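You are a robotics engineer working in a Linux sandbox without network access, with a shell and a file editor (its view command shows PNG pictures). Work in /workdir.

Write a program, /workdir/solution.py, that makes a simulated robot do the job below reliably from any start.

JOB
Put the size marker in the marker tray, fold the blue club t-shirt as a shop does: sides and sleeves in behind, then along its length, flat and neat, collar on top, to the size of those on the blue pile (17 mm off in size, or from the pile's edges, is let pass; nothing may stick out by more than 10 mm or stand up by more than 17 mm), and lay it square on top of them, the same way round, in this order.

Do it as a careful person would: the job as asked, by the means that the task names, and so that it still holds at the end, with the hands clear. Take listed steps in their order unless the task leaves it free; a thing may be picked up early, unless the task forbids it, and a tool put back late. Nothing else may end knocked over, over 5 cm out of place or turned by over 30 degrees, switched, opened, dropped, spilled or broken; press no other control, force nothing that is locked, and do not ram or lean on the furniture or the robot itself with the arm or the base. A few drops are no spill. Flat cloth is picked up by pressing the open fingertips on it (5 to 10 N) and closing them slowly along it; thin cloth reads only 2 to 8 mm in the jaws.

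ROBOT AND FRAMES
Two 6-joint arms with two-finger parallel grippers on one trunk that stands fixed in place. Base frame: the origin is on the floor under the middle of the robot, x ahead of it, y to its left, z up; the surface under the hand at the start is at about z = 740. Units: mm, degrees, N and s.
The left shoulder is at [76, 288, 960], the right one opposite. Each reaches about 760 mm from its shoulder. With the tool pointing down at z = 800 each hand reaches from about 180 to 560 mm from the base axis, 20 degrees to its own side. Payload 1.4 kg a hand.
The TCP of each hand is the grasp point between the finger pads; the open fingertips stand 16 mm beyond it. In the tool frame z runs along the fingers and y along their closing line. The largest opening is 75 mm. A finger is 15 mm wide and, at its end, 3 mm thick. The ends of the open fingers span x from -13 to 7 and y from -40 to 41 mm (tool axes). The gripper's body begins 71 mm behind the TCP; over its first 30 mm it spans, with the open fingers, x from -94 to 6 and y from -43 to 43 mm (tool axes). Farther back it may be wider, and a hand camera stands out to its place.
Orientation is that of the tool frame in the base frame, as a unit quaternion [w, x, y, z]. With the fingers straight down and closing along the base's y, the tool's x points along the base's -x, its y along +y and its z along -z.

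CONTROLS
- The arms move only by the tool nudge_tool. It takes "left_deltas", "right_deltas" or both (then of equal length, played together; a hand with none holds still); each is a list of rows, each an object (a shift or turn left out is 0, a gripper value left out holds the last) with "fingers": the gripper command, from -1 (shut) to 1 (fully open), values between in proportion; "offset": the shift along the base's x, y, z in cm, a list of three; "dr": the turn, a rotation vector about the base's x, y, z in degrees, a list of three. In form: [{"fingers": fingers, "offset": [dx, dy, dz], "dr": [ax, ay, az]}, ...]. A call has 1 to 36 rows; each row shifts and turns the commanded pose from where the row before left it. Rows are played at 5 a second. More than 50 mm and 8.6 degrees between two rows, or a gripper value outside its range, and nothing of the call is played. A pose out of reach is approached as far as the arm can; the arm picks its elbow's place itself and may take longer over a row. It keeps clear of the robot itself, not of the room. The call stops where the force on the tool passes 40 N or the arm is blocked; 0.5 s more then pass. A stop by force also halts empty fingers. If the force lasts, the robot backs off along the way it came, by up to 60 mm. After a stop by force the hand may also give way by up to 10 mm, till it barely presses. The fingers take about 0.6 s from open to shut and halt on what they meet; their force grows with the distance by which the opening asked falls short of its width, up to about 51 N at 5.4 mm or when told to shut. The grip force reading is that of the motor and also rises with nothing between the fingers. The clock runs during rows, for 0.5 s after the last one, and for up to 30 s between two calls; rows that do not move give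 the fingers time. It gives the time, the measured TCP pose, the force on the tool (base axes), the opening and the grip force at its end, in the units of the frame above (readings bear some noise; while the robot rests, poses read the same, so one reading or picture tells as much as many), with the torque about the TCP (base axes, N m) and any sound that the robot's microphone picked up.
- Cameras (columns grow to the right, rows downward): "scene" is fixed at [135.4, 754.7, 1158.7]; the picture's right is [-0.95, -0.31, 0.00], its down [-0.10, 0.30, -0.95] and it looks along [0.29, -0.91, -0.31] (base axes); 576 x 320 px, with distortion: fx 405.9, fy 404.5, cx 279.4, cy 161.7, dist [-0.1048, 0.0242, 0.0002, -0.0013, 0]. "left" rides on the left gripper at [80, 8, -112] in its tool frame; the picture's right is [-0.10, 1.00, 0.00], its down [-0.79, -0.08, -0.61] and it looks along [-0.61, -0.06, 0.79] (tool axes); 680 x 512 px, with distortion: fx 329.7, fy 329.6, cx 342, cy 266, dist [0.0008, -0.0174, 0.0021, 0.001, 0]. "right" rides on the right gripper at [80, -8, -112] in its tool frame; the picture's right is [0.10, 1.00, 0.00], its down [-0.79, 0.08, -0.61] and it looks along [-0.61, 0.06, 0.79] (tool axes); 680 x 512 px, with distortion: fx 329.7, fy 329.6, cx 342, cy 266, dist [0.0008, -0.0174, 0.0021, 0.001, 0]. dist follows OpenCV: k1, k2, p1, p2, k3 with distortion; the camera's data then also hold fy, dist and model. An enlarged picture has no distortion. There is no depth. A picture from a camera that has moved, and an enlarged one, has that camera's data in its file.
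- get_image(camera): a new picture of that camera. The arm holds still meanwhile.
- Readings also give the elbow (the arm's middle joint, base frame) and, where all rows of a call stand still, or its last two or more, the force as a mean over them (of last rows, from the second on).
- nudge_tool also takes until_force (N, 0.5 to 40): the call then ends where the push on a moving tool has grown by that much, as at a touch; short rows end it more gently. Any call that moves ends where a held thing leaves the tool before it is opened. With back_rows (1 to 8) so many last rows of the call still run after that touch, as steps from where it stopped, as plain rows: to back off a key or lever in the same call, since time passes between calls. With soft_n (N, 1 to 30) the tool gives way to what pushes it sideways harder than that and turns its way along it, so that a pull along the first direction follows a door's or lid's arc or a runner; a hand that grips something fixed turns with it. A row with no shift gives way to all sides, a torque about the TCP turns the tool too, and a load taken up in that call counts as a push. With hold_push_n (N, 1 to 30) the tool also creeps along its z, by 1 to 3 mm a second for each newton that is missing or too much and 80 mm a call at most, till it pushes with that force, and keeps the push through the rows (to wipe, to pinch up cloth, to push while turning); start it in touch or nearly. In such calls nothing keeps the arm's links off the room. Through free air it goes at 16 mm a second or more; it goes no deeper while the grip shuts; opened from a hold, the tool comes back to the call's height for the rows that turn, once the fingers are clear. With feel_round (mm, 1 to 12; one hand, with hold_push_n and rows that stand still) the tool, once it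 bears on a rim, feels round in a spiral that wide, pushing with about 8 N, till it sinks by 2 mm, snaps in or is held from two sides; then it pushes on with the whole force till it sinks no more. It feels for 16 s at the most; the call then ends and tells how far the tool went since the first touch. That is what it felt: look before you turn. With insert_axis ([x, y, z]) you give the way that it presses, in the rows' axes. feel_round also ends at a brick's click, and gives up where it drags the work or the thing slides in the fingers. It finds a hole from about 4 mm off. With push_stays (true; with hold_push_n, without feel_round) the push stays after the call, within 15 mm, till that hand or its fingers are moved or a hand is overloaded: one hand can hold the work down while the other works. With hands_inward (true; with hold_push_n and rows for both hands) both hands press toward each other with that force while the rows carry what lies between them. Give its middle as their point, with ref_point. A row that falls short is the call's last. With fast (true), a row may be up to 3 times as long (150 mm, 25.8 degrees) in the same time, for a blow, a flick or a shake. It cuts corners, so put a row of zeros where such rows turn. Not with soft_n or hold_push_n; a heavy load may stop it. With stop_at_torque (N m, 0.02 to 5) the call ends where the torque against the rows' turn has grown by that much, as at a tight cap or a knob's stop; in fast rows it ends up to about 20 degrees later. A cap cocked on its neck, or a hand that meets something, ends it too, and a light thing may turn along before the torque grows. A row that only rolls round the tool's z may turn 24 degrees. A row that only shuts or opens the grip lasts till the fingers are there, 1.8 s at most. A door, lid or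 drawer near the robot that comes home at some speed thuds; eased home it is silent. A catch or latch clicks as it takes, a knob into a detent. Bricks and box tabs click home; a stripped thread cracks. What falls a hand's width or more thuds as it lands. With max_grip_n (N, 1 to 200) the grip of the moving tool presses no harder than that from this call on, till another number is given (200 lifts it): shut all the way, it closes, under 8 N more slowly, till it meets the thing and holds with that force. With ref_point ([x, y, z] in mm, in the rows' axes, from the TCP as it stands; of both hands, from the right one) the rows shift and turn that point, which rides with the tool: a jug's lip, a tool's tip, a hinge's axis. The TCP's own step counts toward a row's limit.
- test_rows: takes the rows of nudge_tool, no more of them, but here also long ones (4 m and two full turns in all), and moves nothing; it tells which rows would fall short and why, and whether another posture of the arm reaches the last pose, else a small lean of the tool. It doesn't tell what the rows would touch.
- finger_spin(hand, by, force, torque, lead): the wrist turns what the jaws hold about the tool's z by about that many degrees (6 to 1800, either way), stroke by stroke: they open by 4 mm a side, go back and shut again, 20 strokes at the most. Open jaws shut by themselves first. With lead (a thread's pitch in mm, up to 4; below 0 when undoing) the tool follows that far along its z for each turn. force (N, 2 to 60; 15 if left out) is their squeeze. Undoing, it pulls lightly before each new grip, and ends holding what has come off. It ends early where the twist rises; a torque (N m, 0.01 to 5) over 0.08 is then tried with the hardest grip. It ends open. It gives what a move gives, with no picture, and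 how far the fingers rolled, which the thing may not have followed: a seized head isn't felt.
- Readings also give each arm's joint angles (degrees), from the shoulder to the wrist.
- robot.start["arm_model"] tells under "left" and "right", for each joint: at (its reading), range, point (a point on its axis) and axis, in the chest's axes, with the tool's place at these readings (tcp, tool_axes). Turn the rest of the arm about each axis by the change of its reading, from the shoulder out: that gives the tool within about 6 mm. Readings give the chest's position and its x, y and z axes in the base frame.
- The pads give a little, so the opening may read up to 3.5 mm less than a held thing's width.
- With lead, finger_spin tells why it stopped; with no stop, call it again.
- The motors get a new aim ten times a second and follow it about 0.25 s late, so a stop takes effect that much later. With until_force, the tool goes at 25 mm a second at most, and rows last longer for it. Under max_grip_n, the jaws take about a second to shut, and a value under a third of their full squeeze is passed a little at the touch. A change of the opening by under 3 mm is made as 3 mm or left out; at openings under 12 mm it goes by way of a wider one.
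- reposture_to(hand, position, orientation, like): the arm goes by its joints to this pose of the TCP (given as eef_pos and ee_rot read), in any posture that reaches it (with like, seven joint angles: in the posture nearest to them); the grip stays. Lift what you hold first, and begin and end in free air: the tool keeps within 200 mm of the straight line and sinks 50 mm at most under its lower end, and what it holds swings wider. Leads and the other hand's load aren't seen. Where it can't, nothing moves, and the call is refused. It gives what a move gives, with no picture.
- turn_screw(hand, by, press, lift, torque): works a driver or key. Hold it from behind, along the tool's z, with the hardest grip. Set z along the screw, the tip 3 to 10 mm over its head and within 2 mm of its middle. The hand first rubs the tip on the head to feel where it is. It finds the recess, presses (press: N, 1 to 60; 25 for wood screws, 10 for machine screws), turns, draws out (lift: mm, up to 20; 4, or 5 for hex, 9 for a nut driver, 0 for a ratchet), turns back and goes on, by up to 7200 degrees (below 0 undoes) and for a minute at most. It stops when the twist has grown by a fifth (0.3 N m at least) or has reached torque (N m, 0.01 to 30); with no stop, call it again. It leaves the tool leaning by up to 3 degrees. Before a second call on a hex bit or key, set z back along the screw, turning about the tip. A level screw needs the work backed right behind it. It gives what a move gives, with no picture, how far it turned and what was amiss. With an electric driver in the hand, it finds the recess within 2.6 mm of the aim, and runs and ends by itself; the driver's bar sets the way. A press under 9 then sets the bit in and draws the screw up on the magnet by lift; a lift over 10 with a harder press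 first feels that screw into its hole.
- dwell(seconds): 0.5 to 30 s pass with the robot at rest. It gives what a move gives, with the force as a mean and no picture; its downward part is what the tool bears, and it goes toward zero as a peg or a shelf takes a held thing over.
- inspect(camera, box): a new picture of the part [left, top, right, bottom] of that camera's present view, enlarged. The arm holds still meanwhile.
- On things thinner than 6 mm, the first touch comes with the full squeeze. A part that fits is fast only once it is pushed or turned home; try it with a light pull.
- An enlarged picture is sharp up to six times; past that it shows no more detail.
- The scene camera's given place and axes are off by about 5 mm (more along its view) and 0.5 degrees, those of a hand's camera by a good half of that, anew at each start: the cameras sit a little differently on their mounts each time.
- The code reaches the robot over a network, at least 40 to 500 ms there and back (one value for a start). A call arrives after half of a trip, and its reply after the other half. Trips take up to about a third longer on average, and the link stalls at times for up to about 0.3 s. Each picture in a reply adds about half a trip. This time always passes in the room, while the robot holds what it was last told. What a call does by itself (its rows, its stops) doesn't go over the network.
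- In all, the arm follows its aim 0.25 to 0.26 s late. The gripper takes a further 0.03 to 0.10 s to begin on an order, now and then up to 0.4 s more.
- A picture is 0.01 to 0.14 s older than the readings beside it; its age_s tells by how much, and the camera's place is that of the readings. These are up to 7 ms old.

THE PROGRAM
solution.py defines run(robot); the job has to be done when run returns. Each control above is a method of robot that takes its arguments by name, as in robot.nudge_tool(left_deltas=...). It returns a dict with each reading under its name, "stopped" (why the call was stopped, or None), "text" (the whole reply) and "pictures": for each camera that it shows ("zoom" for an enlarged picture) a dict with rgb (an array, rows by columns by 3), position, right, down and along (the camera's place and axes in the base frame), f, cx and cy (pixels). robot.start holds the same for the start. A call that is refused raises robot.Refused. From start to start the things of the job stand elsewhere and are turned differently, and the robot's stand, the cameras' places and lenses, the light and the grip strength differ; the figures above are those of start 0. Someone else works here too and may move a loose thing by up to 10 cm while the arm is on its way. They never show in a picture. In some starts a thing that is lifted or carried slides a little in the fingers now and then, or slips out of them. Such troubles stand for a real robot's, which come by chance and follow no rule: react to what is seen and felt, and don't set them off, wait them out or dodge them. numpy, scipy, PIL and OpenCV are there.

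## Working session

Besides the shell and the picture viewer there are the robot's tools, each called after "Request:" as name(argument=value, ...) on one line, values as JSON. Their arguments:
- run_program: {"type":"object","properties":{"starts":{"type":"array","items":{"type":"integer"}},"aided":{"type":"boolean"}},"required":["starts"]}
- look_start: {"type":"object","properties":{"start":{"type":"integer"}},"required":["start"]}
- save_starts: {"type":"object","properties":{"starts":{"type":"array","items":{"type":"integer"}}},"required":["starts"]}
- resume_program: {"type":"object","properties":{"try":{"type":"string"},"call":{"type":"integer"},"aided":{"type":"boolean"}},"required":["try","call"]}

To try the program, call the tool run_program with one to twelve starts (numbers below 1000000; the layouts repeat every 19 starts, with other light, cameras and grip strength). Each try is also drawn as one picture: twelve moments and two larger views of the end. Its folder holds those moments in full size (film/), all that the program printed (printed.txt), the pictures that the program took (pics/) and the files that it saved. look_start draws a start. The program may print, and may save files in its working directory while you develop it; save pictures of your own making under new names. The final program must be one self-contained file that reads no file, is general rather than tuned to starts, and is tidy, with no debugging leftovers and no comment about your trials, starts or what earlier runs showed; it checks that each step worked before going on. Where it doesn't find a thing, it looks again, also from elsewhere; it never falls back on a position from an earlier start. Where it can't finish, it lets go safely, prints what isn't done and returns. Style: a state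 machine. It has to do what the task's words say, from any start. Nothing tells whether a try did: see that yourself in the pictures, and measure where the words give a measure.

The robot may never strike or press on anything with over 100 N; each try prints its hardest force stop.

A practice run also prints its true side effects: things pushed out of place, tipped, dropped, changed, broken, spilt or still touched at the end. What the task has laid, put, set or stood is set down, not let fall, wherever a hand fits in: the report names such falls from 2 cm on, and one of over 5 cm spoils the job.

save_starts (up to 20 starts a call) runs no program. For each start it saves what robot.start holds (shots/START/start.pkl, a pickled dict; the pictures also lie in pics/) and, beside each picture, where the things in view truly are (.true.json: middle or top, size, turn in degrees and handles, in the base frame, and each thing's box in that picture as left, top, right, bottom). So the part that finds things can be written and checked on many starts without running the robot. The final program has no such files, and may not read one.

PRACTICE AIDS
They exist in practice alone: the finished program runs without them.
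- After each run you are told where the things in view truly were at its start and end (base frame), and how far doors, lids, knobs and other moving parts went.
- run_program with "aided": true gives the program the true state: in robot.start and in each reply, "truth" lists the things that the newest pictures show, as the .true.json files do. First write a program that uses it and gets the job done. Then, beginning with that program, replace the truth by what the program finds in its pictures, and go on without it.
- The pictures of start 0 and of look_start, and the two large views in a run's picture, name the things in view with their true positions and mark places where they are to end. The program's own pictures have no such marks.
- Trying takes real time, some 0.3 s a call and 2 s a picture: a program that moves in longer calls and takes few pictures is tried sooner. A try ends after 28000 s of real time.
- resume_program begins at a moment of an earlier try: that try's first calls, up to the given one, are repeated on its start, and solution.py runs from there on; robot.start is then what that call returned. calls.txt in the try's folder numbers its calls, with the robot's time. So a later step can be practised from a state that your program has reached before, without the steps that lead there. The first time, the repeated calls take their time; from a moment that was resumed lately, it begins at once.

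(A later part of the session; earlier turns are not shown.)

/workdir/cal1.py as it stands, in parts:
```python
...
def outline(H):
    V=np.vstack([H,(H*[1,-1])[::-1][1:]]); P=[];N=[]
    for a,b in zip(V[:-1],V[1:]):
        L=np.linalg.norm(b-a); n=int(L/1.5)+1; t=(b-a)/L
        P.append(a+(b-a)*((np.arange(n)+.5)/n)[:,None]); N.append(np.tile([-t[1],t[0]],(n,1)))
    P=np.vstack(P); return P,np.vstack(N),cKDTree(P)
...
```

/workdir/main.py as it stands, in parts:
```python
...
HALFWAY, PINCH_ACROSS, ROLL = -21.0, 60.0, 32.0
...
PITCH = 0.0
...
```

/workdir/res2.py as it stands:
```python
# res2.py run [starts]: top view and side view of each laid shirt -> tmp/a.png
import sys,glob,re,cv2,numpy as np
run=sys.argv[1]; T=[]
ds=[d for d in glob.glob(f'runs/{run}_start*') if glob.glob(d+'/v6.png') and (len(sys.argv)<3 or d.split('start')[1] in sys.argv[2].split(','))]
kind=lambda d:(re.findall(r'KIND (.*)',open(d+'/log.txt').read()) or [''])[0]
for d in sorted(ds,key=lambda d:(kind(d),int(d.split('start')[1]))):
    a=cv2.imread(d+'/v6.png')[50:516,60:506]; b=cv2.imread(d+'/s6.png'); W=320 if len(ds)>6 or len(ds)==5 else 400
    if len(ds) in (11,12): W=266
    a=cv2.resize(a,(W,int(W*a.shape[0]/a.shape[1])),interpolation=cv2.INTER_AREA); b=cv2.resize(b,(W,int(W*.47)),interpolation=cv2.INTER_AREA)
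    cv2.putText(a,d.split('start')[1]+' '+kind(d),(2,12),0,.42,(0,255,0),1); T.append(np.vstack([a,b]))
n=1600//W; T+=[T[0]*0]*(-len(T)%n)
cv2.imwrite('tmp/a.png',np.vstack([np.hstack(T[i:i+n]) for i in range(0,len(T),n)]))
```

Request:
run_program(starts=[134,135,136,137,138,139,159,141,143,145,147,150], aided=true)

```text
start 134: the program ran to its end; ended at 374 s after 178 calls; force stops 0; side effects: none; picture: runs/037_start134/film.png
truly, at the start (base frame, mm): size marker middle [302.0, -280.0, 812.0], turned -77.0 degrees; tray top [555.0, -275.0, 744.0], turned -90.0 degrees; blue club t-shirt middle [430.0, 162.0, 742.0], its own corners (two of the hem, then the upper outer ends) [[184.0, 307.0, 742.0], [215.0, -25.0, 742.0], [568.0, -78.0, 743.0], [521.0, 424.0, 743.0]], the middle of its top edge [632.0, 181.0, 742.0], 100% lying open; folded club t-shirt middle [347.0, -270.0, 792.0], turned -76.0 degrees; folded club t-shirt middle [352.0, -261.0, 771.0], turned -75.0 degrees; folded club t-shirt middle [348.0, -266.0, 750.0], turned -78.0 degrees; marker tray middle [555.0, -275.0, 748.0], turned -90.0 degrees
truly, at the end (base frame, mm): size marker middle [554.0, -279.0, 754.0], turned 1.0 degrees; tray top [555.0, -275.0, 744.0], turned -90.0 degrees; blue club t-shirt middle [332.0, -282.0, 814.0], its own corners (two of the hem, then the upper outer ends) [[409.0, -200.0, 808.0], [429.0, -296.0, 812.0], [373.0, -225.0, 815.0], [403.0, -300.0, 812.0]], the middle of its top edge [445.0, -268.0, 804.0], 29% lying open; folded club t-shirt middle [344.0, -278.0, 792.0], turned -76.0 degrees; folded club t-shirt middle [350.0, -271.0, 771.0], turned -75.0 degrees; folded club t-shirt middle [346.0, -270.0, 750.0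], turned -77.0 degrees; marker tray middle [555.0, -275.0, 748.0], turned -90.0 degrees

start 135: the program ran to its end; ended at 378 s after 172 calls; force stops 0; side effects: none; picture: runs/037_start135/film.png
truly, at the start (base frame, mm): size marker middle [253.0, -257.0, 812.0], turned -92.0 degrees; tray top [505.0, -275.0, 744.0], turned -90.0 degrees; blue club t-shirt middle [412.0, 132.0, 742.0], its own corners (two of the hem, then the upper outer ends) [[180.0, 298.0, 742.0], [181.0, -35.0, 742.0], [528.0, -120.0, 743.0], [526.0, 385.0, 743.0]], the middle of its top edge [615.0, 133.0, 742.0], 100% lying open; folded club t-shirt middle [299.0, -260.0, 792.0], turned -92.0 degrees; folded club t-shirt middle [304.0, -256.0, 771.0], turned -91.0 degrees; folded club t-shirt middle [298.0, -264.0, 750.0], turned -94.0 degrees; marker tray middle [505.0, -275.0, 748.0], turned -90.0 degrees
truly, at the end (base frame, mm): size marker middle [501.0, -277.0, 754.0], turned -179.0 degrees; tray top [505.0, -275.0, 744.0], turned -90.0 degrees; blue club t-shirt middle [296.0, -268.0, 816.0], its own corners (two of the hem, then the upper outer ends) [[382.0, -245.0, 815.0], [383.0, -313.0, 811.0], [344.0, -211.0, 825.0], [359.0, -276.0, 808.0]], the middle of its top edge [415.0, -288.0, 803.0], 28% lying open; folded club t-shirt middle [303.0, -267.0, 792.0], turned -93.0 degrees; folded club t-shirt middle [308.0, -265.0, 771.0], turned -92.0 degrees; folded club t-shirt middle [302.0, -265.0, 750.0], turned -93.0 degrees; marker tray middle [505.0, -275.0, 748.0], turned -90.0 degrees

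start 136: the program ran to its end; ended at 302 s after 158 calls; force stops 0; side effects: none; picture: runs/037_start136/film.png
truly, at the start (base frame, mm): size marker middle [292.0, -254.0, 812.0], turned -92.0 degrees; tray top [555.0, -325.0, 744.0], turned -90.0 degrees; blue club t-shirt middle [484.0, 123.0, 742.0], its own corners (two of the hem, then the upper outer ends) [[275.0, 317.0, 742.0], [234.0, -13.0, 742.0], [566.0, -142.0, 743.0], [629.0, 359.0, 743.0]], the middle of its top edge [685.0, 98.0, 742.0], 100% lying open; folded club t-shirt middle [337.0, -256.0, 792.0], turned -92.0 degrees; folded club t-shirt middle [343.0, -252.0, 771.0], turned -90.0 degrees; folded club t-shirt middle [337.0, -260.0, 750.0], turned -93.0 degrees; marker tray middle [555.0, -325.0, 748.0], turned -90.0 degrees
truly, at the end (base frame, mm): size marker middle [556.0, -327.0, 754.0], turned -179.0 degrees; tray top [555.0, -325.0, 744.0], turned -90.0 degrees; blue club t-shirt middle [332.0, -257.0, 817.0], its own corners (two of the hem, then the upper outer ends) [[423.0, -213.0, 812.0], [430.0, -315.0, 809.0], [378.0, -201.0, 826.0], [399.0, -260.0, 811.0]], the middle of its top edge [444.0, -283.0, 804.0], 28% lying open; folded club t-shirt middle [339.0, -256.0, 792.0], turned -92.0 degrees; folded club t-shirt middle [344.0, -252.0, 771.0], turned -90.0 degrees; folded club t-shirt middle [338.0, -260.0, 750.0], turned -93.0 degrees; marker tray middle [555.0, -325.0, 748.0], turned -90.0 degrees

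start 137: the program ran to its end; ended at 333 s after 170 calls; force stops 0; side effects: none; picture: runs/037_start137/film.png
truly, at the start (base frame, mm): size marker middle [328.0, -300.0, 812.0], turned -87.0 degrees; tray top [605.0, -375.0, 744.0], turned -90.0 degrees; blue club t-shirt middle [513.0, 96.0, 742.0], its own corners (two of the hem, then the upper outer ends) [[259.0, 225.0, 742.0], [309.0, -104.0, 742.0], [665.0, -136.0, 743.0], [588.0, 363.0, 743.0]], the middle of its top edge [714.0, 126.0, 742.0], 100% lying open; folded club t-shirt middle [373.0, -299.0, 792.0], turned -87.0 degrees; folded club t-shirt middle [381.0, -291.0, 771.0], turned -86.0 degrees; folded club t-shirt middle [376.0, -300.0, 750.0], turned -89.0 degrees; marker tray middle [605.0, -375.0, 748.0], turned -90.0 degrees
truly, at the end (base frame, mm): size marker middle [601.0, -376.0, 754.0], turned 1.0 degrees; tray top [605.0, -375.0, 744.0], turned -90.0 degrees; blue club t-shirt middle [357.0, -296.0, 815.0], its own corners (two of the hem, then the upper outer ends) [[450.0, -221.0, 810.0], [451.0, -327.0, 813.0], [394.0, -242.0, 821.0], [415.0, -271.0, 807.0]], the middle of its top edge [473.0, -301.0, 804.0], 29% lying open; folded club t-shirt middle [375.0, -299.0, 792.0], turned -87.0 degrees; folded club t-shirt middle [382.0, -291.0, 771.0], turned -86.0 degrees; folded club t-shirt middle [377.0, -300.0, 750.0], turned -89.0 degrees

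start 138: the program ran to its end; ended at 360 s after 177 calls; force stops 0; side effects: none; picture: runs/037_start138/film.png
truly, at the start (base frame, mm): size marker middle [255.0, -299.0, 812.0], turned -87.0 degrees; tray top [505.0, -275.0, 744.0], turned -90.0 degrees; blue club t-shirt middle [429.0, 168.0, 742.0], its own corners (two of the hem, then the upper outer ends) [[202.0, 340.0, 742.0], [194.0, 7.0, 742.0], [538.0, -87.0, 743.0], [550.0, 417.0, 743.0]], the middle of its top edge [632.0, 163.0, 742.0], 100% lying open; folded club t-shirt middle [300.0, -297.0, 792.0], turned -87.0 degrees; folded club t-shirt middle [307.0, -289.0, 771.0], turned -86.0 degrees; folded club t-shirt middle [302.0, -297.0, 750.0], turned -88.0 degrees; marker tray middle [505.0, -275.0, 748.0], turned -90.0 degrees
truly, at the end (base frame, mm): size marker middle [496.0, -277.0, 754.0], turned -1.0 degrees; tray top [504.0, -275.0, 744.0], turned -90.0 degrees; blue club t-shirt middle [313.0, -305.0, 817.0], its own corners (two of the hem, then the upper outer ends) [[398.0, -271.0, 822.0], [396.0, -305.0, 822.0], [360.0, -243.0, 819.0], [358.0, -299.0, 827.0]], the middle of its top edge [425.0, -309.0, 804.0], 26% lying open; folded club t-shirt middle [318.0, -307.0, 792.0], turned -86.0 degrees; folded club t-shirt middle [325.0, -299.0, 771.0], turned -85.0 degrees; folded club t-shirt middle [320.0, -299.0, 750.0], turned -86.0 degrees; marker tray middle [504.0, -275.0, 748.0], turned -90.0 degrees

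start 139: the program ran to its end; ended at 369 s after 173 calls; force stops 0; side effects: cs pile was pushed out of place; picture: runs/037_start139/film.png
truly, at the start (base frame, mm): size marker middle [256.0, -283.0, 812.0], turned -97.0 degrees; tray top [505.0, -275.0, 744.0], turned -90.0 degrees; blue club t-shirt middle [464.0, 171.0, 742.0], its own corners (two of the hem, then the upper outer ends) [[187.0, 241.0, 742.0], [309.0, -69.0, 742.0], [663.0, -22.0, 743.0], [478.0, 448.0, 743.0]], the middle of its top edge [653.0, 245.0, 742.0], 100% lying open; folded club t-shirt middle [301.0, -289.0, 792.0], turned -97.0 degrees; folded club t-shirt middle [307.0, -290.0, 771.0], turned -96.0 degrees; folded club t-shirt middle [301.0, -297.0, 750.0], turned -98.0 degrees; marker tray middle [505.0, -275.0, 748.0], turned -90.0 degrees
truly, at the end (base frame, mm): size marker middle [504.0, -276.0, 754.0], turned -180.0 degrees; tray top [505.0, -275.0, 744.0], turned -90.0 degrees; blue club t-shirt middle [291.0, -208.0, 817.0], its own corners (two of the hem, then the upper outer ends) [[389.0, -169.0, 815.0], [391.0, -271.0, 812.0], [340.0, -163.0, 824.0], [355.0, -191.0, 807.0]], the middle of its top edge [404.0, -236.0, 805.0], 28% lying open; folded club t-shirt middle [295.0, -209.0, 792.0], turned -97.0 degrees; folded club t-shirt middle [301.0, -211.0, 771.0], turned -96.0 degrees; folded club t-shirt middle [294.0, -219.0, 750.0], turned -99.0 degrees; marker tray middle [505.0, -275.0, 748.0], turned -90.0 degrees

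start 159: the program ran to its end; ended at 326 s after 162 calls; force stops 0; side effects: none; picture: runs/037_start159/film.png
truly, at the start (base frame, mm): size marker middle [295.0, -206.0, 812.0], turned -95.0 degrees; tray top [555.0, -325.0, 744.0], turned -90.0 degrees; blue club t-shirt middle [477.0, 132.0, 742.0], its own corners (two of the hem, then the upper outer ends) [[234.0, 281.0, 742.0], [259.0, -51.0, 742.0], [610.0, -111.0, 743.0], [573.0, 393.0, 743.0]], the middle of its top edge [679.0, 148.0, 742.0], 100% lying open; folded club t-shirt middle [340.0, -211.0, 792.0], turned -95.0 degrees; folded club t-shirt middle [346.0, -209.0, 771.0], turned -94.0 degrees; folded club t-shirt middle [340.0, -217.0, 750.0], turned -96.0 degrees; marker tray middle [555.0, -325.0, 748.0], turned -90.0 degrees
truly, at the end (base frame, mm): size marker middle [554.0, -325.0, 754.0], turned -180.0 degrees; tray top [555.0, -325.0, 744.0], turned -90.0 degrees; blue club t-shirt middle [335.0, -210.0, 817.0], its own corners (two of the hem, then the upper outer ends) [[429.0, -207.0, 816.0], [422.0, -260.0, 814.0], [379.0, -144.0, 823.0], [392.0, -215.0, 807.0]], the middle of its top edge [448.0, -232.0, 804.0], 26% lying open; folded club t-shirt middle [343.0, -211.0, 792.0], turned -95.0 degrees; folded club t-shirt middle [347.0, -210.0, 771.0], turned -94.0 degrees; folded club t-shirt middle [341.0, -217.0, 750.0], turned -96.0 degrees; marker tray middle [555.0, -325.0, 748.0], turned -90.0 degrees

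start 141: the program ran to its end; ended at 356 s after 175 calls; force stops 0; side effects: none; picture: runs/037_start141/film.png
truly, at the start (base frame, mm): size marker middle [279.0, -558.0, 812.0], turned -90.0 degrees; tray top [555.0, -525.0, 744.0], turned -90.0 degrees; blue club t-shirt middle [437.0, -112.0, 742.0], its own corners (two of the hem, then the upper outer ends) [[184.0, 19.0, 742.0], [232.0, -310.0, 742.0], [587.0, -345.0, 743.0], [514.0, 154.0, 743.0]], the middle of its top edge [638.0, -83.0, 742.0], 100% lying open; folded club t-shirt middle [324.0, -559.0, 792.0], turned -90.0 degrees; folded club t-shirt middle [332.0, -554.0, 771.0], turned -89.0 degrees; folded club t-shirt middle [324.0, -562.0, 750.0], turned -92.0 degrees
truly, at the end (base frame, mm): size marker middle [547.0, -525.0, 754.0], turned 0.0 degrees; tray top [555.0, -525.0, 744.0], turned -90.0 degrees; blue club t-shirt middle [314.0, -556.0, 816.0], its own corners (two of the hem, then the upper outer ends) [[405.0, -499.0, 808.0], [405.0, -599.0, 816.0], [358.0, -504.0, 817.0], [375.0, -565.0, 808.0]], the middle of its top edge [431.0, -566.0, 804.0], 29% lying open; folded club t-shirt middle [324.0, -552.0, 792.0], turned -88.0 degrees; folded club t-shirt middle [331.0, -548.0, 771.0], turned -87.0 degrees; folded club t-shirt middle [327.0, -548.0, 750.0], turned -88.0 degrees

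start 143: the program ran to its end; ended at 423 s after 174 calls; force stops 0; side effects: none; picture: runs/037_start143/film.png
truly, at the start (base frame, mm): size marker middle [303.0, -291.0, 812.0], turned -96.0 degrees; tray top [555.0, -325.0, 744.0], turned -90.0 degrees; blue club t-shirt middle [466.0, 71.0, 742.0], its own corners (two of the hem, then the upper outer ends) [[220.0, 215.0, 742.0], [252.0, -116.0, 742.0], [604.0, -169.0, 743.0], [556.0, 334.0, 743.0]], the middle of its top edge [668.0, 91.0, 742.0], 100% lying open; folded club t-shirt middle [348.0, -297.0, 792.0], turned -96.0 degrees; folded club t-shirt middle [354.0, -296.0, 771.0], turned -95.0 degrees; folded club t-shirt middle [347.0, -304.0, 750.0], turned -98.0 degrees; marker tray middle [555.0, -325.0, 748.0], turned -90.0 degrees
truly, at the end (base frame, mm): size marker middle [553.0, -327.0, 754.0], turned -1.0 degrees; tray top [555.0, -325.0, 744.0], turned -90.0 degrees; blue club t-shirt middle [330.0, -298.0, 816.0], its own corners (two of the hem, then the upper outer ends) [[425.0, -264.0, 814.0], [398.0, -328.0, 815.0], [389.0, -246.0, 821.0], [401.0, -315.0, 806.0]], the middle of its top edge [449.0, -325.0, 803.0], 29% lying open; folded club t-shirt middle [339.0, -301.0, 792.0], turned -97.0 degrees; folded club t-shirt middle [345.0, -306.0, 771.0], turned -96.0 degrees; folded club t-shirt middle [339.0, -308.0, 750.0], turned -98.0 degrees; marker tray middle [555.0, -325.0, 748.0], turned -90.0 degrees

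start 145: the program ran to its end; ended at 354 s after 169 calls; force stops 0; side effects: none; picture: runs/037_start145/film.png
truly, at the start (base frame, mm): size marker middle [303.0, -279.0, 812.0], turned -105.0 degrees; tray top [555.0, -325.0, 744.0], turned -90.0 degrees; blue club t-shirt middle [525.0, 110.0, 742.0], its own corners (two of the hem, then the upper outer ends) [[274.0, 245.0, 742.0], [317.0, -86.0, 742.0], [672.0, -126.0, 743.0], [606.0, 375.0, 743.0]], the middle of its top edge [726.0, 136.0, 742.0], 100% lying open; folded club t-shirt middle [346.0, -291.0, 792.0], turned -105.0 degrees; folded club t-shirt middle [352.0, -293.0, 771.0], turned -104.0 degrees; folded club t-shirt middle [344.0, -296.0, 750.0], turned -106.0 degrees; marker tray middle [555.0, -325.0, 748.0], turned -90.0 degrees
truly, at the end (base frame, mm): size marker middle [551.0, -328.0, 754.0], turned 179.0 degrees; tray top [555.0, -325.0, 744.0], turned -90.0 degrees; blue club t-shirt middle [318.0, -292.0, 816.0], its own corners (two of the hem, then the upper outer ends) [[423.0, -268.0, 812.0], [394.0, -360.0, 809.0], [373.0, -247.0, 823.0], [385.0, -280.0, 808.0]], the middle of its top edge [430.0, -335.0, 804.0], 29% lying open; folded club t-shirt middle [334.0, -298.0, 792.0], turned -106.0 degrees; folded club t-shirt middle [342.0, -304.0, 771.0], turned -105.0 degrees; folded club t-shirt middle [336.0, -302.0, 750.0], turned -107.0 degrees; marker tray middle [555.0, -325.0, 748.0], turned -90.0 degrees

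start 147: the program ran to its end; ended at 410 s after 179 calls; force stops 0; side effects: none; picture: runs/037_start147/film.png
truly, at the start (base frame, mm): size marker middle [348.0, -388.0, 812.0], turned -96.0 degrees; tray top [605.0, -375.0, 744.0], turned -90.0 degrees; blue club t-shirt middle [530.0, 53.0, 742.0], its own corners (two of the hem, then the upper outer ends) [[273.0, 177.0, 742.0], [331.0, -151.0, 742.0], [686.0, -176.0, 743.0], [600.0, 321.0, 743.0]], the middle of its top edge [730.0, 88.0, 742.0], 100% lying open; folded club t-shirt middle [393.0, -393.0, 792.0], turned -96.0 degrees; folded club t-shirt middle [399.0, -393.0, 771.0], turned -95.0 degrees; folded club t-shirt middle [393.0, -400.0, 750.0], turned -97.0 degrees; marker tray middle [605.0, -375.0, 748.0], turned -90.0 degrees
truly, at the end (base frame, mm): size marker middle [601.0, -378.0, 754.0], turned 0.0 degrees; tray top [605.0, -375.0, 744.0], turned -90.0 degrees; blue club t-shirt middle [365.0, -397.0, 816.0], its own corners (two of the hem, then the upper outer ends) [[460.0, -362.0, 809.0], [455.0, -433.0, 818.0], [411.0, -338.0, 819.0], [437.0, -418.0, 811.0]], the middle of its top edge [479.0, -422.0, 804.0], 28% lying open; folded club t-shirt middle [378.0, -401.0, 792.0], turned -95.0 degrees; folded club t-shirt middle [384.0, -401.0, 771.0], turned -93.0 degrees; folded club t-shirt middle [379.0, -400.0, 750.0], turned -94.0 degrees

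start 150: the program ran to its end; ended at 300 s after 154 calls; force stops 0; side effects: none; picture: runs/037_start150/film.png
truly, at the start (base frame, mm): size marker middle [289.0, -290.0, 812.0], turned -82.0 degrees; tray top [555.0, -325.0, 744.0], turned -90.0 degrees; blue club t-shirt middle [470.0, 109.0, 742.0], its own corners (two of the hem, then the upper outer ends) [[211.0, 228.0, 742.0], [274.0, -98.0, 742.0], [631.0, -117.0, 743.0], [534.0, 378.0, 743.0]], the middle of its top edge [669.0, 148.0, 742.0], 100% lying open; folded club t-shirt middle [334.0, -285.0, 792.0], turned -82.0 degrees; folded club t-shirt middle [340.0, -274.0, 771.0], turned -81.0 degrees; folded club t-shirt middle [336.0, -282.0, 750.0], turned -84.0 degrees; marker tray middle [555.0, -325.0, 748.0], turned -90.0 degrees
truly, at the end (base frame, mm): size marker middle [553.0, -325.0, 754.0], turned -1.0 degrees; tray top [555.0, -325.0, 744.0], turned -90.0 degrees; blue club t-shirt middle [320.0, -289.0, 817.0], its own corners (two of the hem, then the upper outer ends) [[398.0, -249.0, 819.0], [426.0, -325.0, 812.0], [350.0, -226.0, 829.0], [383.0, -261.0, 812.0]], the middle of its top edge [434.0, -296.0, 804.0], 27% lying open; folded club t-shirt middle [334.0, -285.0, 792.0], turned -82.0 degrees; folded club t-shirt middle [340.0, -274.0, 771.0], turned -81.0 degrees; folded club t-shirt middle [336.0, -282.0, 750.0], turned -84.0 degrees; marker tray middle [555.0, -325.0, 748.0], turned -90.0 degrees
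```

```bash
cd /workdir; python3 sm.py 037 | cut -c1-200; python3 outline.py 037; grep -H 'OVERHANG' runs/037*/log.txt | sed 's/runs.037_start//;s/.log.txt:OVERHANG//' | tr '\n' ';'; python3 res2.py 037; echo; grep 'SEEK pile\|return_pile\|PILES' runs/037_start139/log.txt | cut -c1-150
```

```text
137 PITCH=0.0 side 3.1 3.1 3.1 3.1 strip 89/92/-89/84 t[30 -29 57 -63]  760.0 mid 72>[-15 60] w6.8 -58>[-17 -57] w7.0 x0 
      own [79 74 74 -32 22 56 41 26] neck [98 -7] top 836.0 mid 815.0 corners [90 -94 89 91 -112 79 -118 -80]  home [-1 1]
      ## PRINT move_marker: what the fingers held has slipped out
      ## 64 [move_marker/carry] t=107.2 rt=5 STOP stopped in row 6 (right hand): the held thing left the tool; the comm
141 PITCH=0.0 side 2.9 3.2 3.1 3.4 strip 92/87/-86/94 t[11 -51 56 -61]  765.0 mid 65>[-18 49] w7.8 -69>[-15 -71] w8.3 x0 
      own [83 53 80 -47 36 51 52 -11] neck [107 -13] top 836.0 mid 816.0 corners [87 104 -102 85 -108 -95 104 -91]  home [-8 228]
      ##  ! right hand out of reach approached as far as the arm can: row 8 (row 8: joint 6 at its end (1 is at the shoulder); short by 4.0 mm and 0.0 deg
145 PITCH=0.0 side 3.8 2.9 2.9 2.6 strip 90/90/-87/88 t[21 -44 55 -66]  762.0 mid 69>[-14 54] w7.0 -63>[-15 -62] w7.0 x0 
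      own [75 56 73 -41 22 62 44 33] neck [101 -7] top 839.0 mid 816.0 corners [83 97 -110 87 -110 -88 101 -88]  home [-5 57]
150 PITCH=0.0 side 3.0 3.2 3.0 3.0 strip 88/88/-88/88 t[25 -40 50 -72]  763.0 mid 68>[-15 53] w8.0 -62>[-17 -61] w7.2 x0 
      own [68 27 86 -52 24 56 52 17] neck [97 -25] top 839.0 mid 817.0 corners [93 -103 92 83 -105 84 -111 -84]  home [-2 -3]
134 PITCH=35.0 side 3.0 3.0 3.0 3.3 strip 89/95/-91/84 t[39 -22 64 -63]  763.0 mid 74>[-12 60] w6.6 -57>[-16 -55] w6.9 x1 
      own [81 62 77 -37 40 46 51 -34] neck [99 -13] top 836.0 mid 814.0 corners [92 -98 81 106 -107 84 -118 -86]  home [-8 27]
135 PITCH=35.0 side 3.0 3.0 3.0 3.0 strip 89/92/-88/83 t[26 -33 53 -62]  761.0 mid 71>[-14 58] w5.7 -58>[-15 -57] w7.0 x0 
      own [78 27 83 -41 38 59 57 -5] neck [114 -15] top 841.0 mid 816.0 corners [105 86 -110 71 -103 -89 108 -95]  home [4 58]
136 PITCH=35.0 side 2.9 2.9 2.8 3.1 strip 88/91/-88/83 t[29 -33 49 -69]  761.0 mid 70>[-15 57] w8.6 -58>[-17 -58] w7.3 x0 
      own [82 46 93 -56 37 56 60 -2] neck [106 -23] top 838.0 mid 817.0 corners [103 78 -104 81 -106 -86 100 -102]  home [2 4]
138 PITCH=35.0 side 4.1 4.1 3.2 2.9 strip 88/91/-92/80 t[30 -26 59 -1]  768.0 mid 71>[-10 57] w7.2 -53>[-22 -52] w6.7 x1 
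      own [82 30 78 -3 46 61 40 5] neck [107 -11] top 841.0 mid 818.0 corners [102 -94 92 98 -99 83 -104 -86]  home [10 73]
139 PITCH=35.0 side 3.1 3.1 3.0 3.4 strip 89/88/-89/87 t[24 -37 46 -70]  765.0 mid 68>[-14 55] w7.5 -62>[-18 -62] w7.3 x0
      ##  ! the right forearm leant on something up to 47 N
      ##  ! the right forearm leant on something up to 44 N
      ## PRINT lay_on_pile: carrying was stopped: stopped in row 3 (right hand): the arm was blocked (forearm on something outside); the commanded pose is now 
      ##  ! the right forearm leant on something up to 48 N
      ##  ! the right forearm leant on something up to 20 N
143 PITCH=35.0 side 3.0 3.0 3.0 3.2 strip 90/90/-88/83 t[20 -33 52 -67]  765.0 mid 69>[-15 54] w6.5 -57>[-17 -58] w6.5 x1 
      own [80 51 63 -16 43 63 64 -4] neck [112 -7] top 841.0 mid 816.0 corners [87 108 -110 74 -108 -90 114 -84]  home [-7 52]
147 PITCH=35.0 side 4.7 5.0 4.7 5.0 strip 88/94/-90/81 t[36 -29 51 -63]  762.0 mid 73>[-13 60] w6.8 -55>[-18 -53] w7.4 x0 
      own [78 47 79 -24 27 68 60 -10] neck [101 -10] top 839.0 mid 816.0 corners [83 108 -111 85 -113 -88 99 -89]  home [-15 141]
159 PITCH=35.0 side 2.9 3.1 2.6 2.6 strip 90/92/-89/77 t[22 -17 54 -64]  763.0 mid 71>[-15 57] w7.5 -52>[-16 -51] w7.5 x1 
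      own [85 11 83 -42 30 70 49 0] neck [106 -12] top 839.0 mid 817.0 corners [89 95 -107 82 -111 -79 109 -85]  home [3 6]
PITCH=0.0               137 strip 176 L  90  93  99 103  91 R  85  88  90  94  95 W 174 181 189 198 186 far 108
PITCH=0.0               141 strip 180 L  86  88  92 100  99 R  94  95  96  99  99 W 180 182 188 199 197 far 118
PITCH=0.0               145 strip 178 L  97  95  98 101 102 R 107 110 114 106  96 W 204 204 212 207 198 far 118
PITCH=0.0               150 strip 176 L  84  83  85  84  83 R  90  94  94  97 100 W 174 178 179 181 183 far 106
PITCH=35.0              134 strip 179 L  85  88  96 100 102 R  92  99 102 103   . W 177 187 198 203   . far 114
PITCH=35.0              135 strip 175 L  82  88  88  93  93 R  91  92  94  93  94 W 174 179 182 185 187 far 128
PITCH=35.0              136 strip 174 L  84  84  85  89  89 R  88  93  97 101 104 W 172 177 182 190 192 far 111
PITCH=35.0              138 strip 171 L  87  83  88  92  92 R  89  88  90  93  96 W 176 170 179 185 188 far 120
PITCH=35.0              143 strip 172 L  84  91  97 103  94 R  91  92  95  92  91 W 175 183 192 195 185 far 118
PITCH=35.0              147 strip 174 L  89  92  97 104  96 R  90  93  96  93  94 W 179 185 193 197 190 far 114
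PITCH=35.0              159 strip 169 L  89  89  89  89  89 R  89  93  96  93  87 W 178 181 185 182 177 far 131
134 9 0.6;135 1 0.64;136 6 0.61;137 6 0.63;138 3 0.62;141 7 0.64;143 7 0.61;145 16 0.55;147 8 0.62;150 5 0.65;159 2 0.64;
SEEK pile [ 303.9 -292.4   -6.8] [-0.2 -1.7  0.6] wall 162
SEEK pile [ 304.6 -291.7   -6.8] [-0.5 -1.   0.6] wall 162
PILES seen [1, 2, -1] [6, 1, 0] [1, -6, -2] from home [1, 8]
SEEK pile [ 298.8 -210.1   -7.4] [0.1 0.6 0. ] wall 244
PILES seen [-9, 0, -1] [-3, -1, 0] [-9, -10, -3] from home [-6, 88]
```

View /workdir/tmp/a.png

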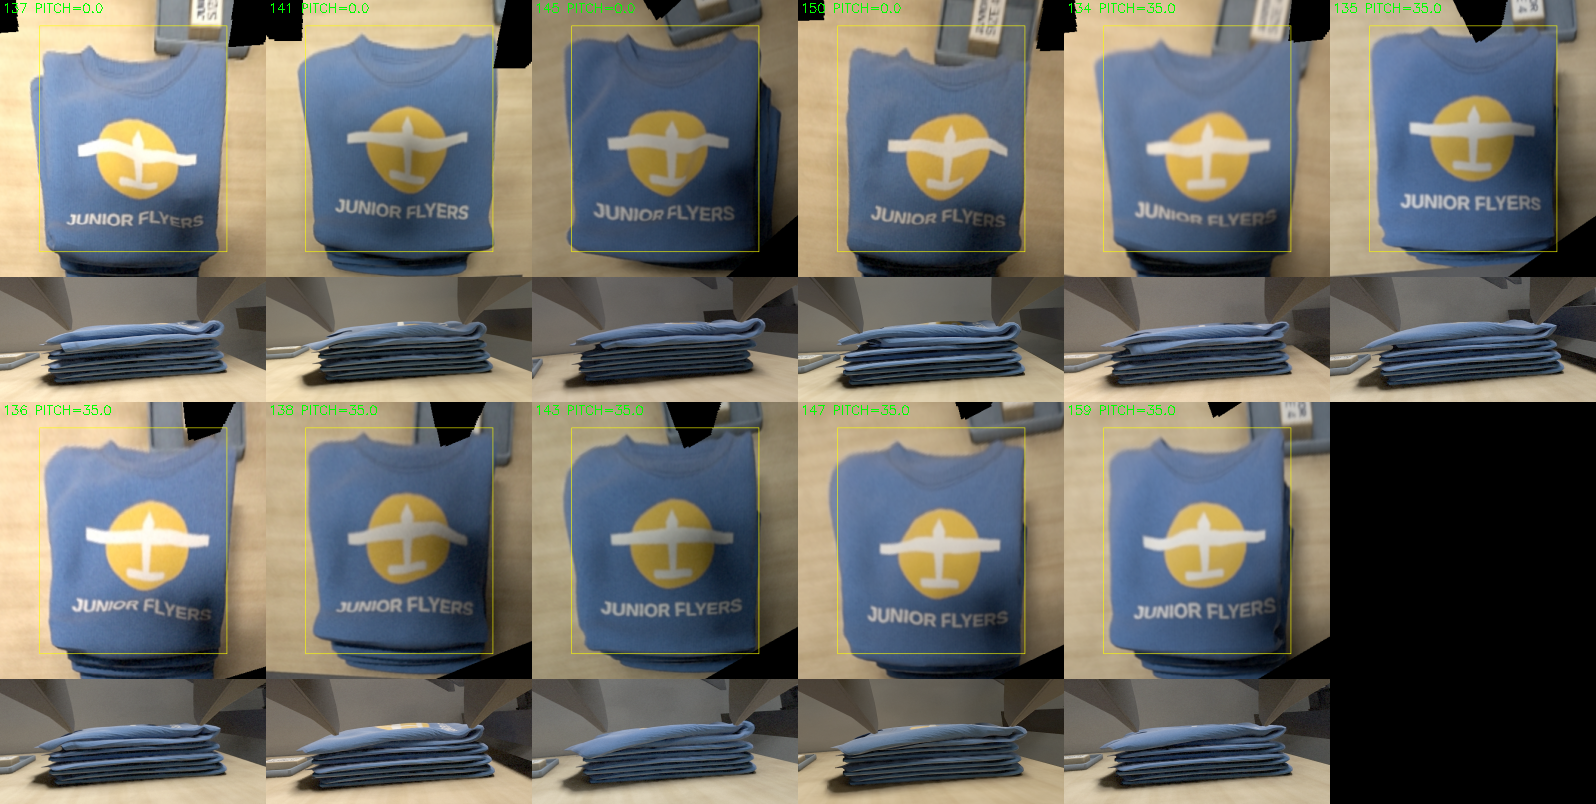

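```bash
cd /workdir
grep -A12 'PINCH (\[-2' runs/037_start139/log.txt | cut -c1-220 | head -50; tail -32 runs/037_start139/log.txt | cut -c1-200; grep SURVEY runs/037_start139/log.txt | cut -c1-80; grep 'PILES\|SEEK pile' runs/037_start145/log.txt
```

```text
PINCH ([-21, 68], [-14, 55], 7.5) ([-21, -62], [-18, -62], 7.3)
143 [lay_on_pile/carry] t=321.1 rt=44  | l [469, 96, 1012] F[-1, -2, -1] w7.5 | r [477, -33, 1016] F[0, 3, -2] w7.1
TIPS hang own [-21, 25, -13, -44, 23, 28, -29, -4] neck [52, -35] top 1043.0 mid 934.0 corners [44, 42, -38, 72, -61, -49, 31, -96]
145 [lay_on_pile/carry] t=326.0 rt=42  | l [438, -161, 1027] F[-4, 1, -1] w7.4 | r [418, -289, 1022] F[2, 0, 1] w7.0
TIPS hang own [-10, 33, 9, -44, 19, 40, -26, 6] neck [47, -18] top 1050.0 mid 944.0 corners [27, 73, -26, 90, -28, -68, 57, -81]
147 [lay_on_pile/carry] t=331.7 rt=53  | l [255, -139, 876] F[2, -3, -1] w7.3 | r [245, -272, 883] F[1, 0, 0] w7.0
148 [lay_on_pile/carry] t=333.5 rt=22 STOP stopped in row 5 (right hand): the arm was blocked (forearm on somethi | l [246, -139, 866] F[0, -1, -2] w7.2 | r [229, -270, 862] F[4, -6, -1] w6.9
     ! the right forearm leant on something, up to 47 N
149 [lay_on_pile/carry] t=334.8 rt=16 STOP stopped in row 3 (right hand): the arm was blocked (forearm on somethi | l [239, -137, 859] F[0, 0, -2] w7.2 | r [226, -269, 859] F[4, -4, 0] w6.9
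     ! the right forearm leant on something, up to 44 N
PRINT lay_on_pile: carrying was stopped: stopped in row 3 (right hand): the arm was blocked (forearm on something outside); the commanded pose is now the measured one
150 [let_go] t=336.2 rt=14 STOP stopped in row 3 (right hand): the arm was blocked (forearm on somethi | l [236, -141, 859] F[-1, -1, -1] w7.2 | r [224, -270, 854] F[4, -6, -1] w6.9
     ! the right forearm leant on something, up to 48 N
143 [lay_on_pile/carry] t=321.1 rt=44  | l [469, 96, 1012] F[-1, -2, -1] w7.5 | r [477, -33, 1016] F[0, 3, -2] w7.1
TIPS hang own [-21, 25, -13, -44, 23, 28, -29, -4] neck [52, -35] top 1043.0 mid 934.0 corners [44, 42, -38, 72, -61, -49, 31, -96]
145 [lay_on_pile/carry] t=326.0 rt=42  | l [438, -161, 1027] F[-4, 1, -1] w7.4 | r [418, -289, 1022] F[2, 0, 1] w7.0
TIPS hang own [-10, 33, 9, -44, 19, 40, -26, 6] neck [47, -18] top 1050.0 mid 944.0 corners [27, 73, -26, 90, -28, -68, 57, -81]
147 [lay_on_pile/carry] t=331.7 rt=53  | l [255, -139, 876] F[2, -3, -1] w7.3 | r [245, -272, 883] F[1, 0, 0] w7.0
148 [lay_on_pile/carry] t=333.5 rt=22 STOP stopped in row 5 (right hand): the arm was blocked (forearm on somethi | l [246, -139, 866] F[0, -1, -2] w7.2 | r [229, -270, 862] F[4, -6, -1] w6.9
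     ! the right forearm leant on something, up to 47 N
149 [lay_on_pile/carry] t=334.8 rt=16 STOP stopped in row 3 (right hand): the arm was blocked (forearm on somethi | l [239, -137, 859] F[0, 0, -2] w7.2 | r [226, -269, 859] F[4, -4, 0] w6.9
     ! the right forearm leant on something, up to 44 N
PRINT lay_on_pile: carrying was stopped: stopped in row 3 (right hand): the arm was blocked (forearm on something outside); the commanded pose is now the measured one
150 [let_go] t=336.2 rt=14 STOP stopped in row 3 (right hand): the arm was blocked (forearm on somethi | l [236, -141, 859] F[-1, -1, -1] w7.2 | r [224, -270, 854] F[4, -6, -1] w6.9
     ! the right forearm leant on something, up to 48 N
151 [let_go/release/set_fingers] t=337.8 rt=17  | l [232, -139, 856] F[0, 1, 0] w60.0 | r [224, -269, 855] F[3, -6, 0] w60.0
     ! the right forearm leant on something, up to 20 N
152 [let_go] t=339.7 rt=19  | l [314, -141, 886] F[-2, 2, 0] w60.0
     ! the right forearm leant on something, up to 20 N
153 [let_go] t=341.5 rt=16  | r [305, -270, 877] F[-2, 1, -1] w60.0
     ! the right forearm leant on something, up to 18 N
154 [lay_on_pile/measure_shirt/look_from] t=346.4 rt=4  | l [335, 161, 1016] F[2, -1, 1] w75.0 | r [338, -98, 1023] F[2, 1, 1] w75.0
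PRINT lay_on_pile: the shirt doesn't lie as it should
158 [let_go/release/set_fingers] t=350.9 rt=2  | l [336, 156, 1017] F[-2, 0, -2] w60.0 | r [341, -98, 1023] F[0, -1, 0] w60.0
159 [lay_on_pile/measure_shirt/look_from] t=352.6 rt=2  | l [337, 157, 1021] F[1, 1, 1] w75.0 | r [336, -100, 1019] F[2, 2, 2] w75.0
PRINT lay_on_pile: the shirt doesn't lie as it should
163 [let_go/release/set_fingers] t=357.0 rt=2  | l [339, 154, 1021] F[-2, 2, -2] w60.0 | r [339, -100, 1019] F[1, 0, -1] w60.0
164 [lay_on_pile/measure_shirt/look_from] t=358.6 rt=2  | l [338, 155, 1019] F[2, 0, 1] w75.0 | r [335, -99, 1020] F[3, 1, 1] w75.0
PRINT lay_on_pile: the shirt doesn't lie as it should
168 [let_go/release/set_fingers] t=363.1 rt=2  | l [339, 152, 1019] F[3, -1, 1] w60.0 | r [338, -99, 1020] F[0, -1, 1] w60.0
169 [lay_on_pile/measure_shirt/look_from] t=364.8 rt=2  | l [338, 156, 1020] F[0, 0, 0] w75.0 | r [336, -97, 1021] F[1, -1, 1] w75.0
PRINT lay_on_pile: the shirt doesn't lie as it should
173 [let_go/release/set_fingers] t=369.2 rt=2  | l [338, 153, 1021] F[1, 0, 0] w60.0 | r [339, -98, 1020] F[2, 1, 1] w60.0
PRINT Giving up at the step lay_on_pile
PRINT Not done: fold the shirt; lay it on the pile
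SURVEY [464.3 165.9  21.1] [ 132.3  830.3 -454.1  499.9] misfit [0.6 0.7 1.6 0.8
SEEK pile [ 349.5 -290.8  -14.5] [-0.7 -1.1  0.5] wall 213
SEEK pile [ 350.8 -290.9  -14.4] [-0.4 -0.2  0.5] wall 213
PILES seen [2, 1, 0] [7, 1, 1] [0, -4, -1] from home [3, 4]
SEEK pile [ 343.7 -237.   -17.7] [0.6 0.7 0.2] wall 267
PILES seen [-8, 1, -4] [2, -12, -3] [-5, -17, -6] from home [-5, 57]
PILES end [0, -1, 0] [11, -13, 1] [4, -18, -2] from home [-5, 57]
SEEK pile [ 334.7 -299.9  -17.4] [-3.5 -3.1 -1.5] wall 204
PILES seen [-4, -7, -2] [5, -11, -1] [-1, -10, -3] from home [-10, -2]
PILES last [2, 4, 1] [12, 1, 2] [6, 1, 0] from home [-10, -2]
```

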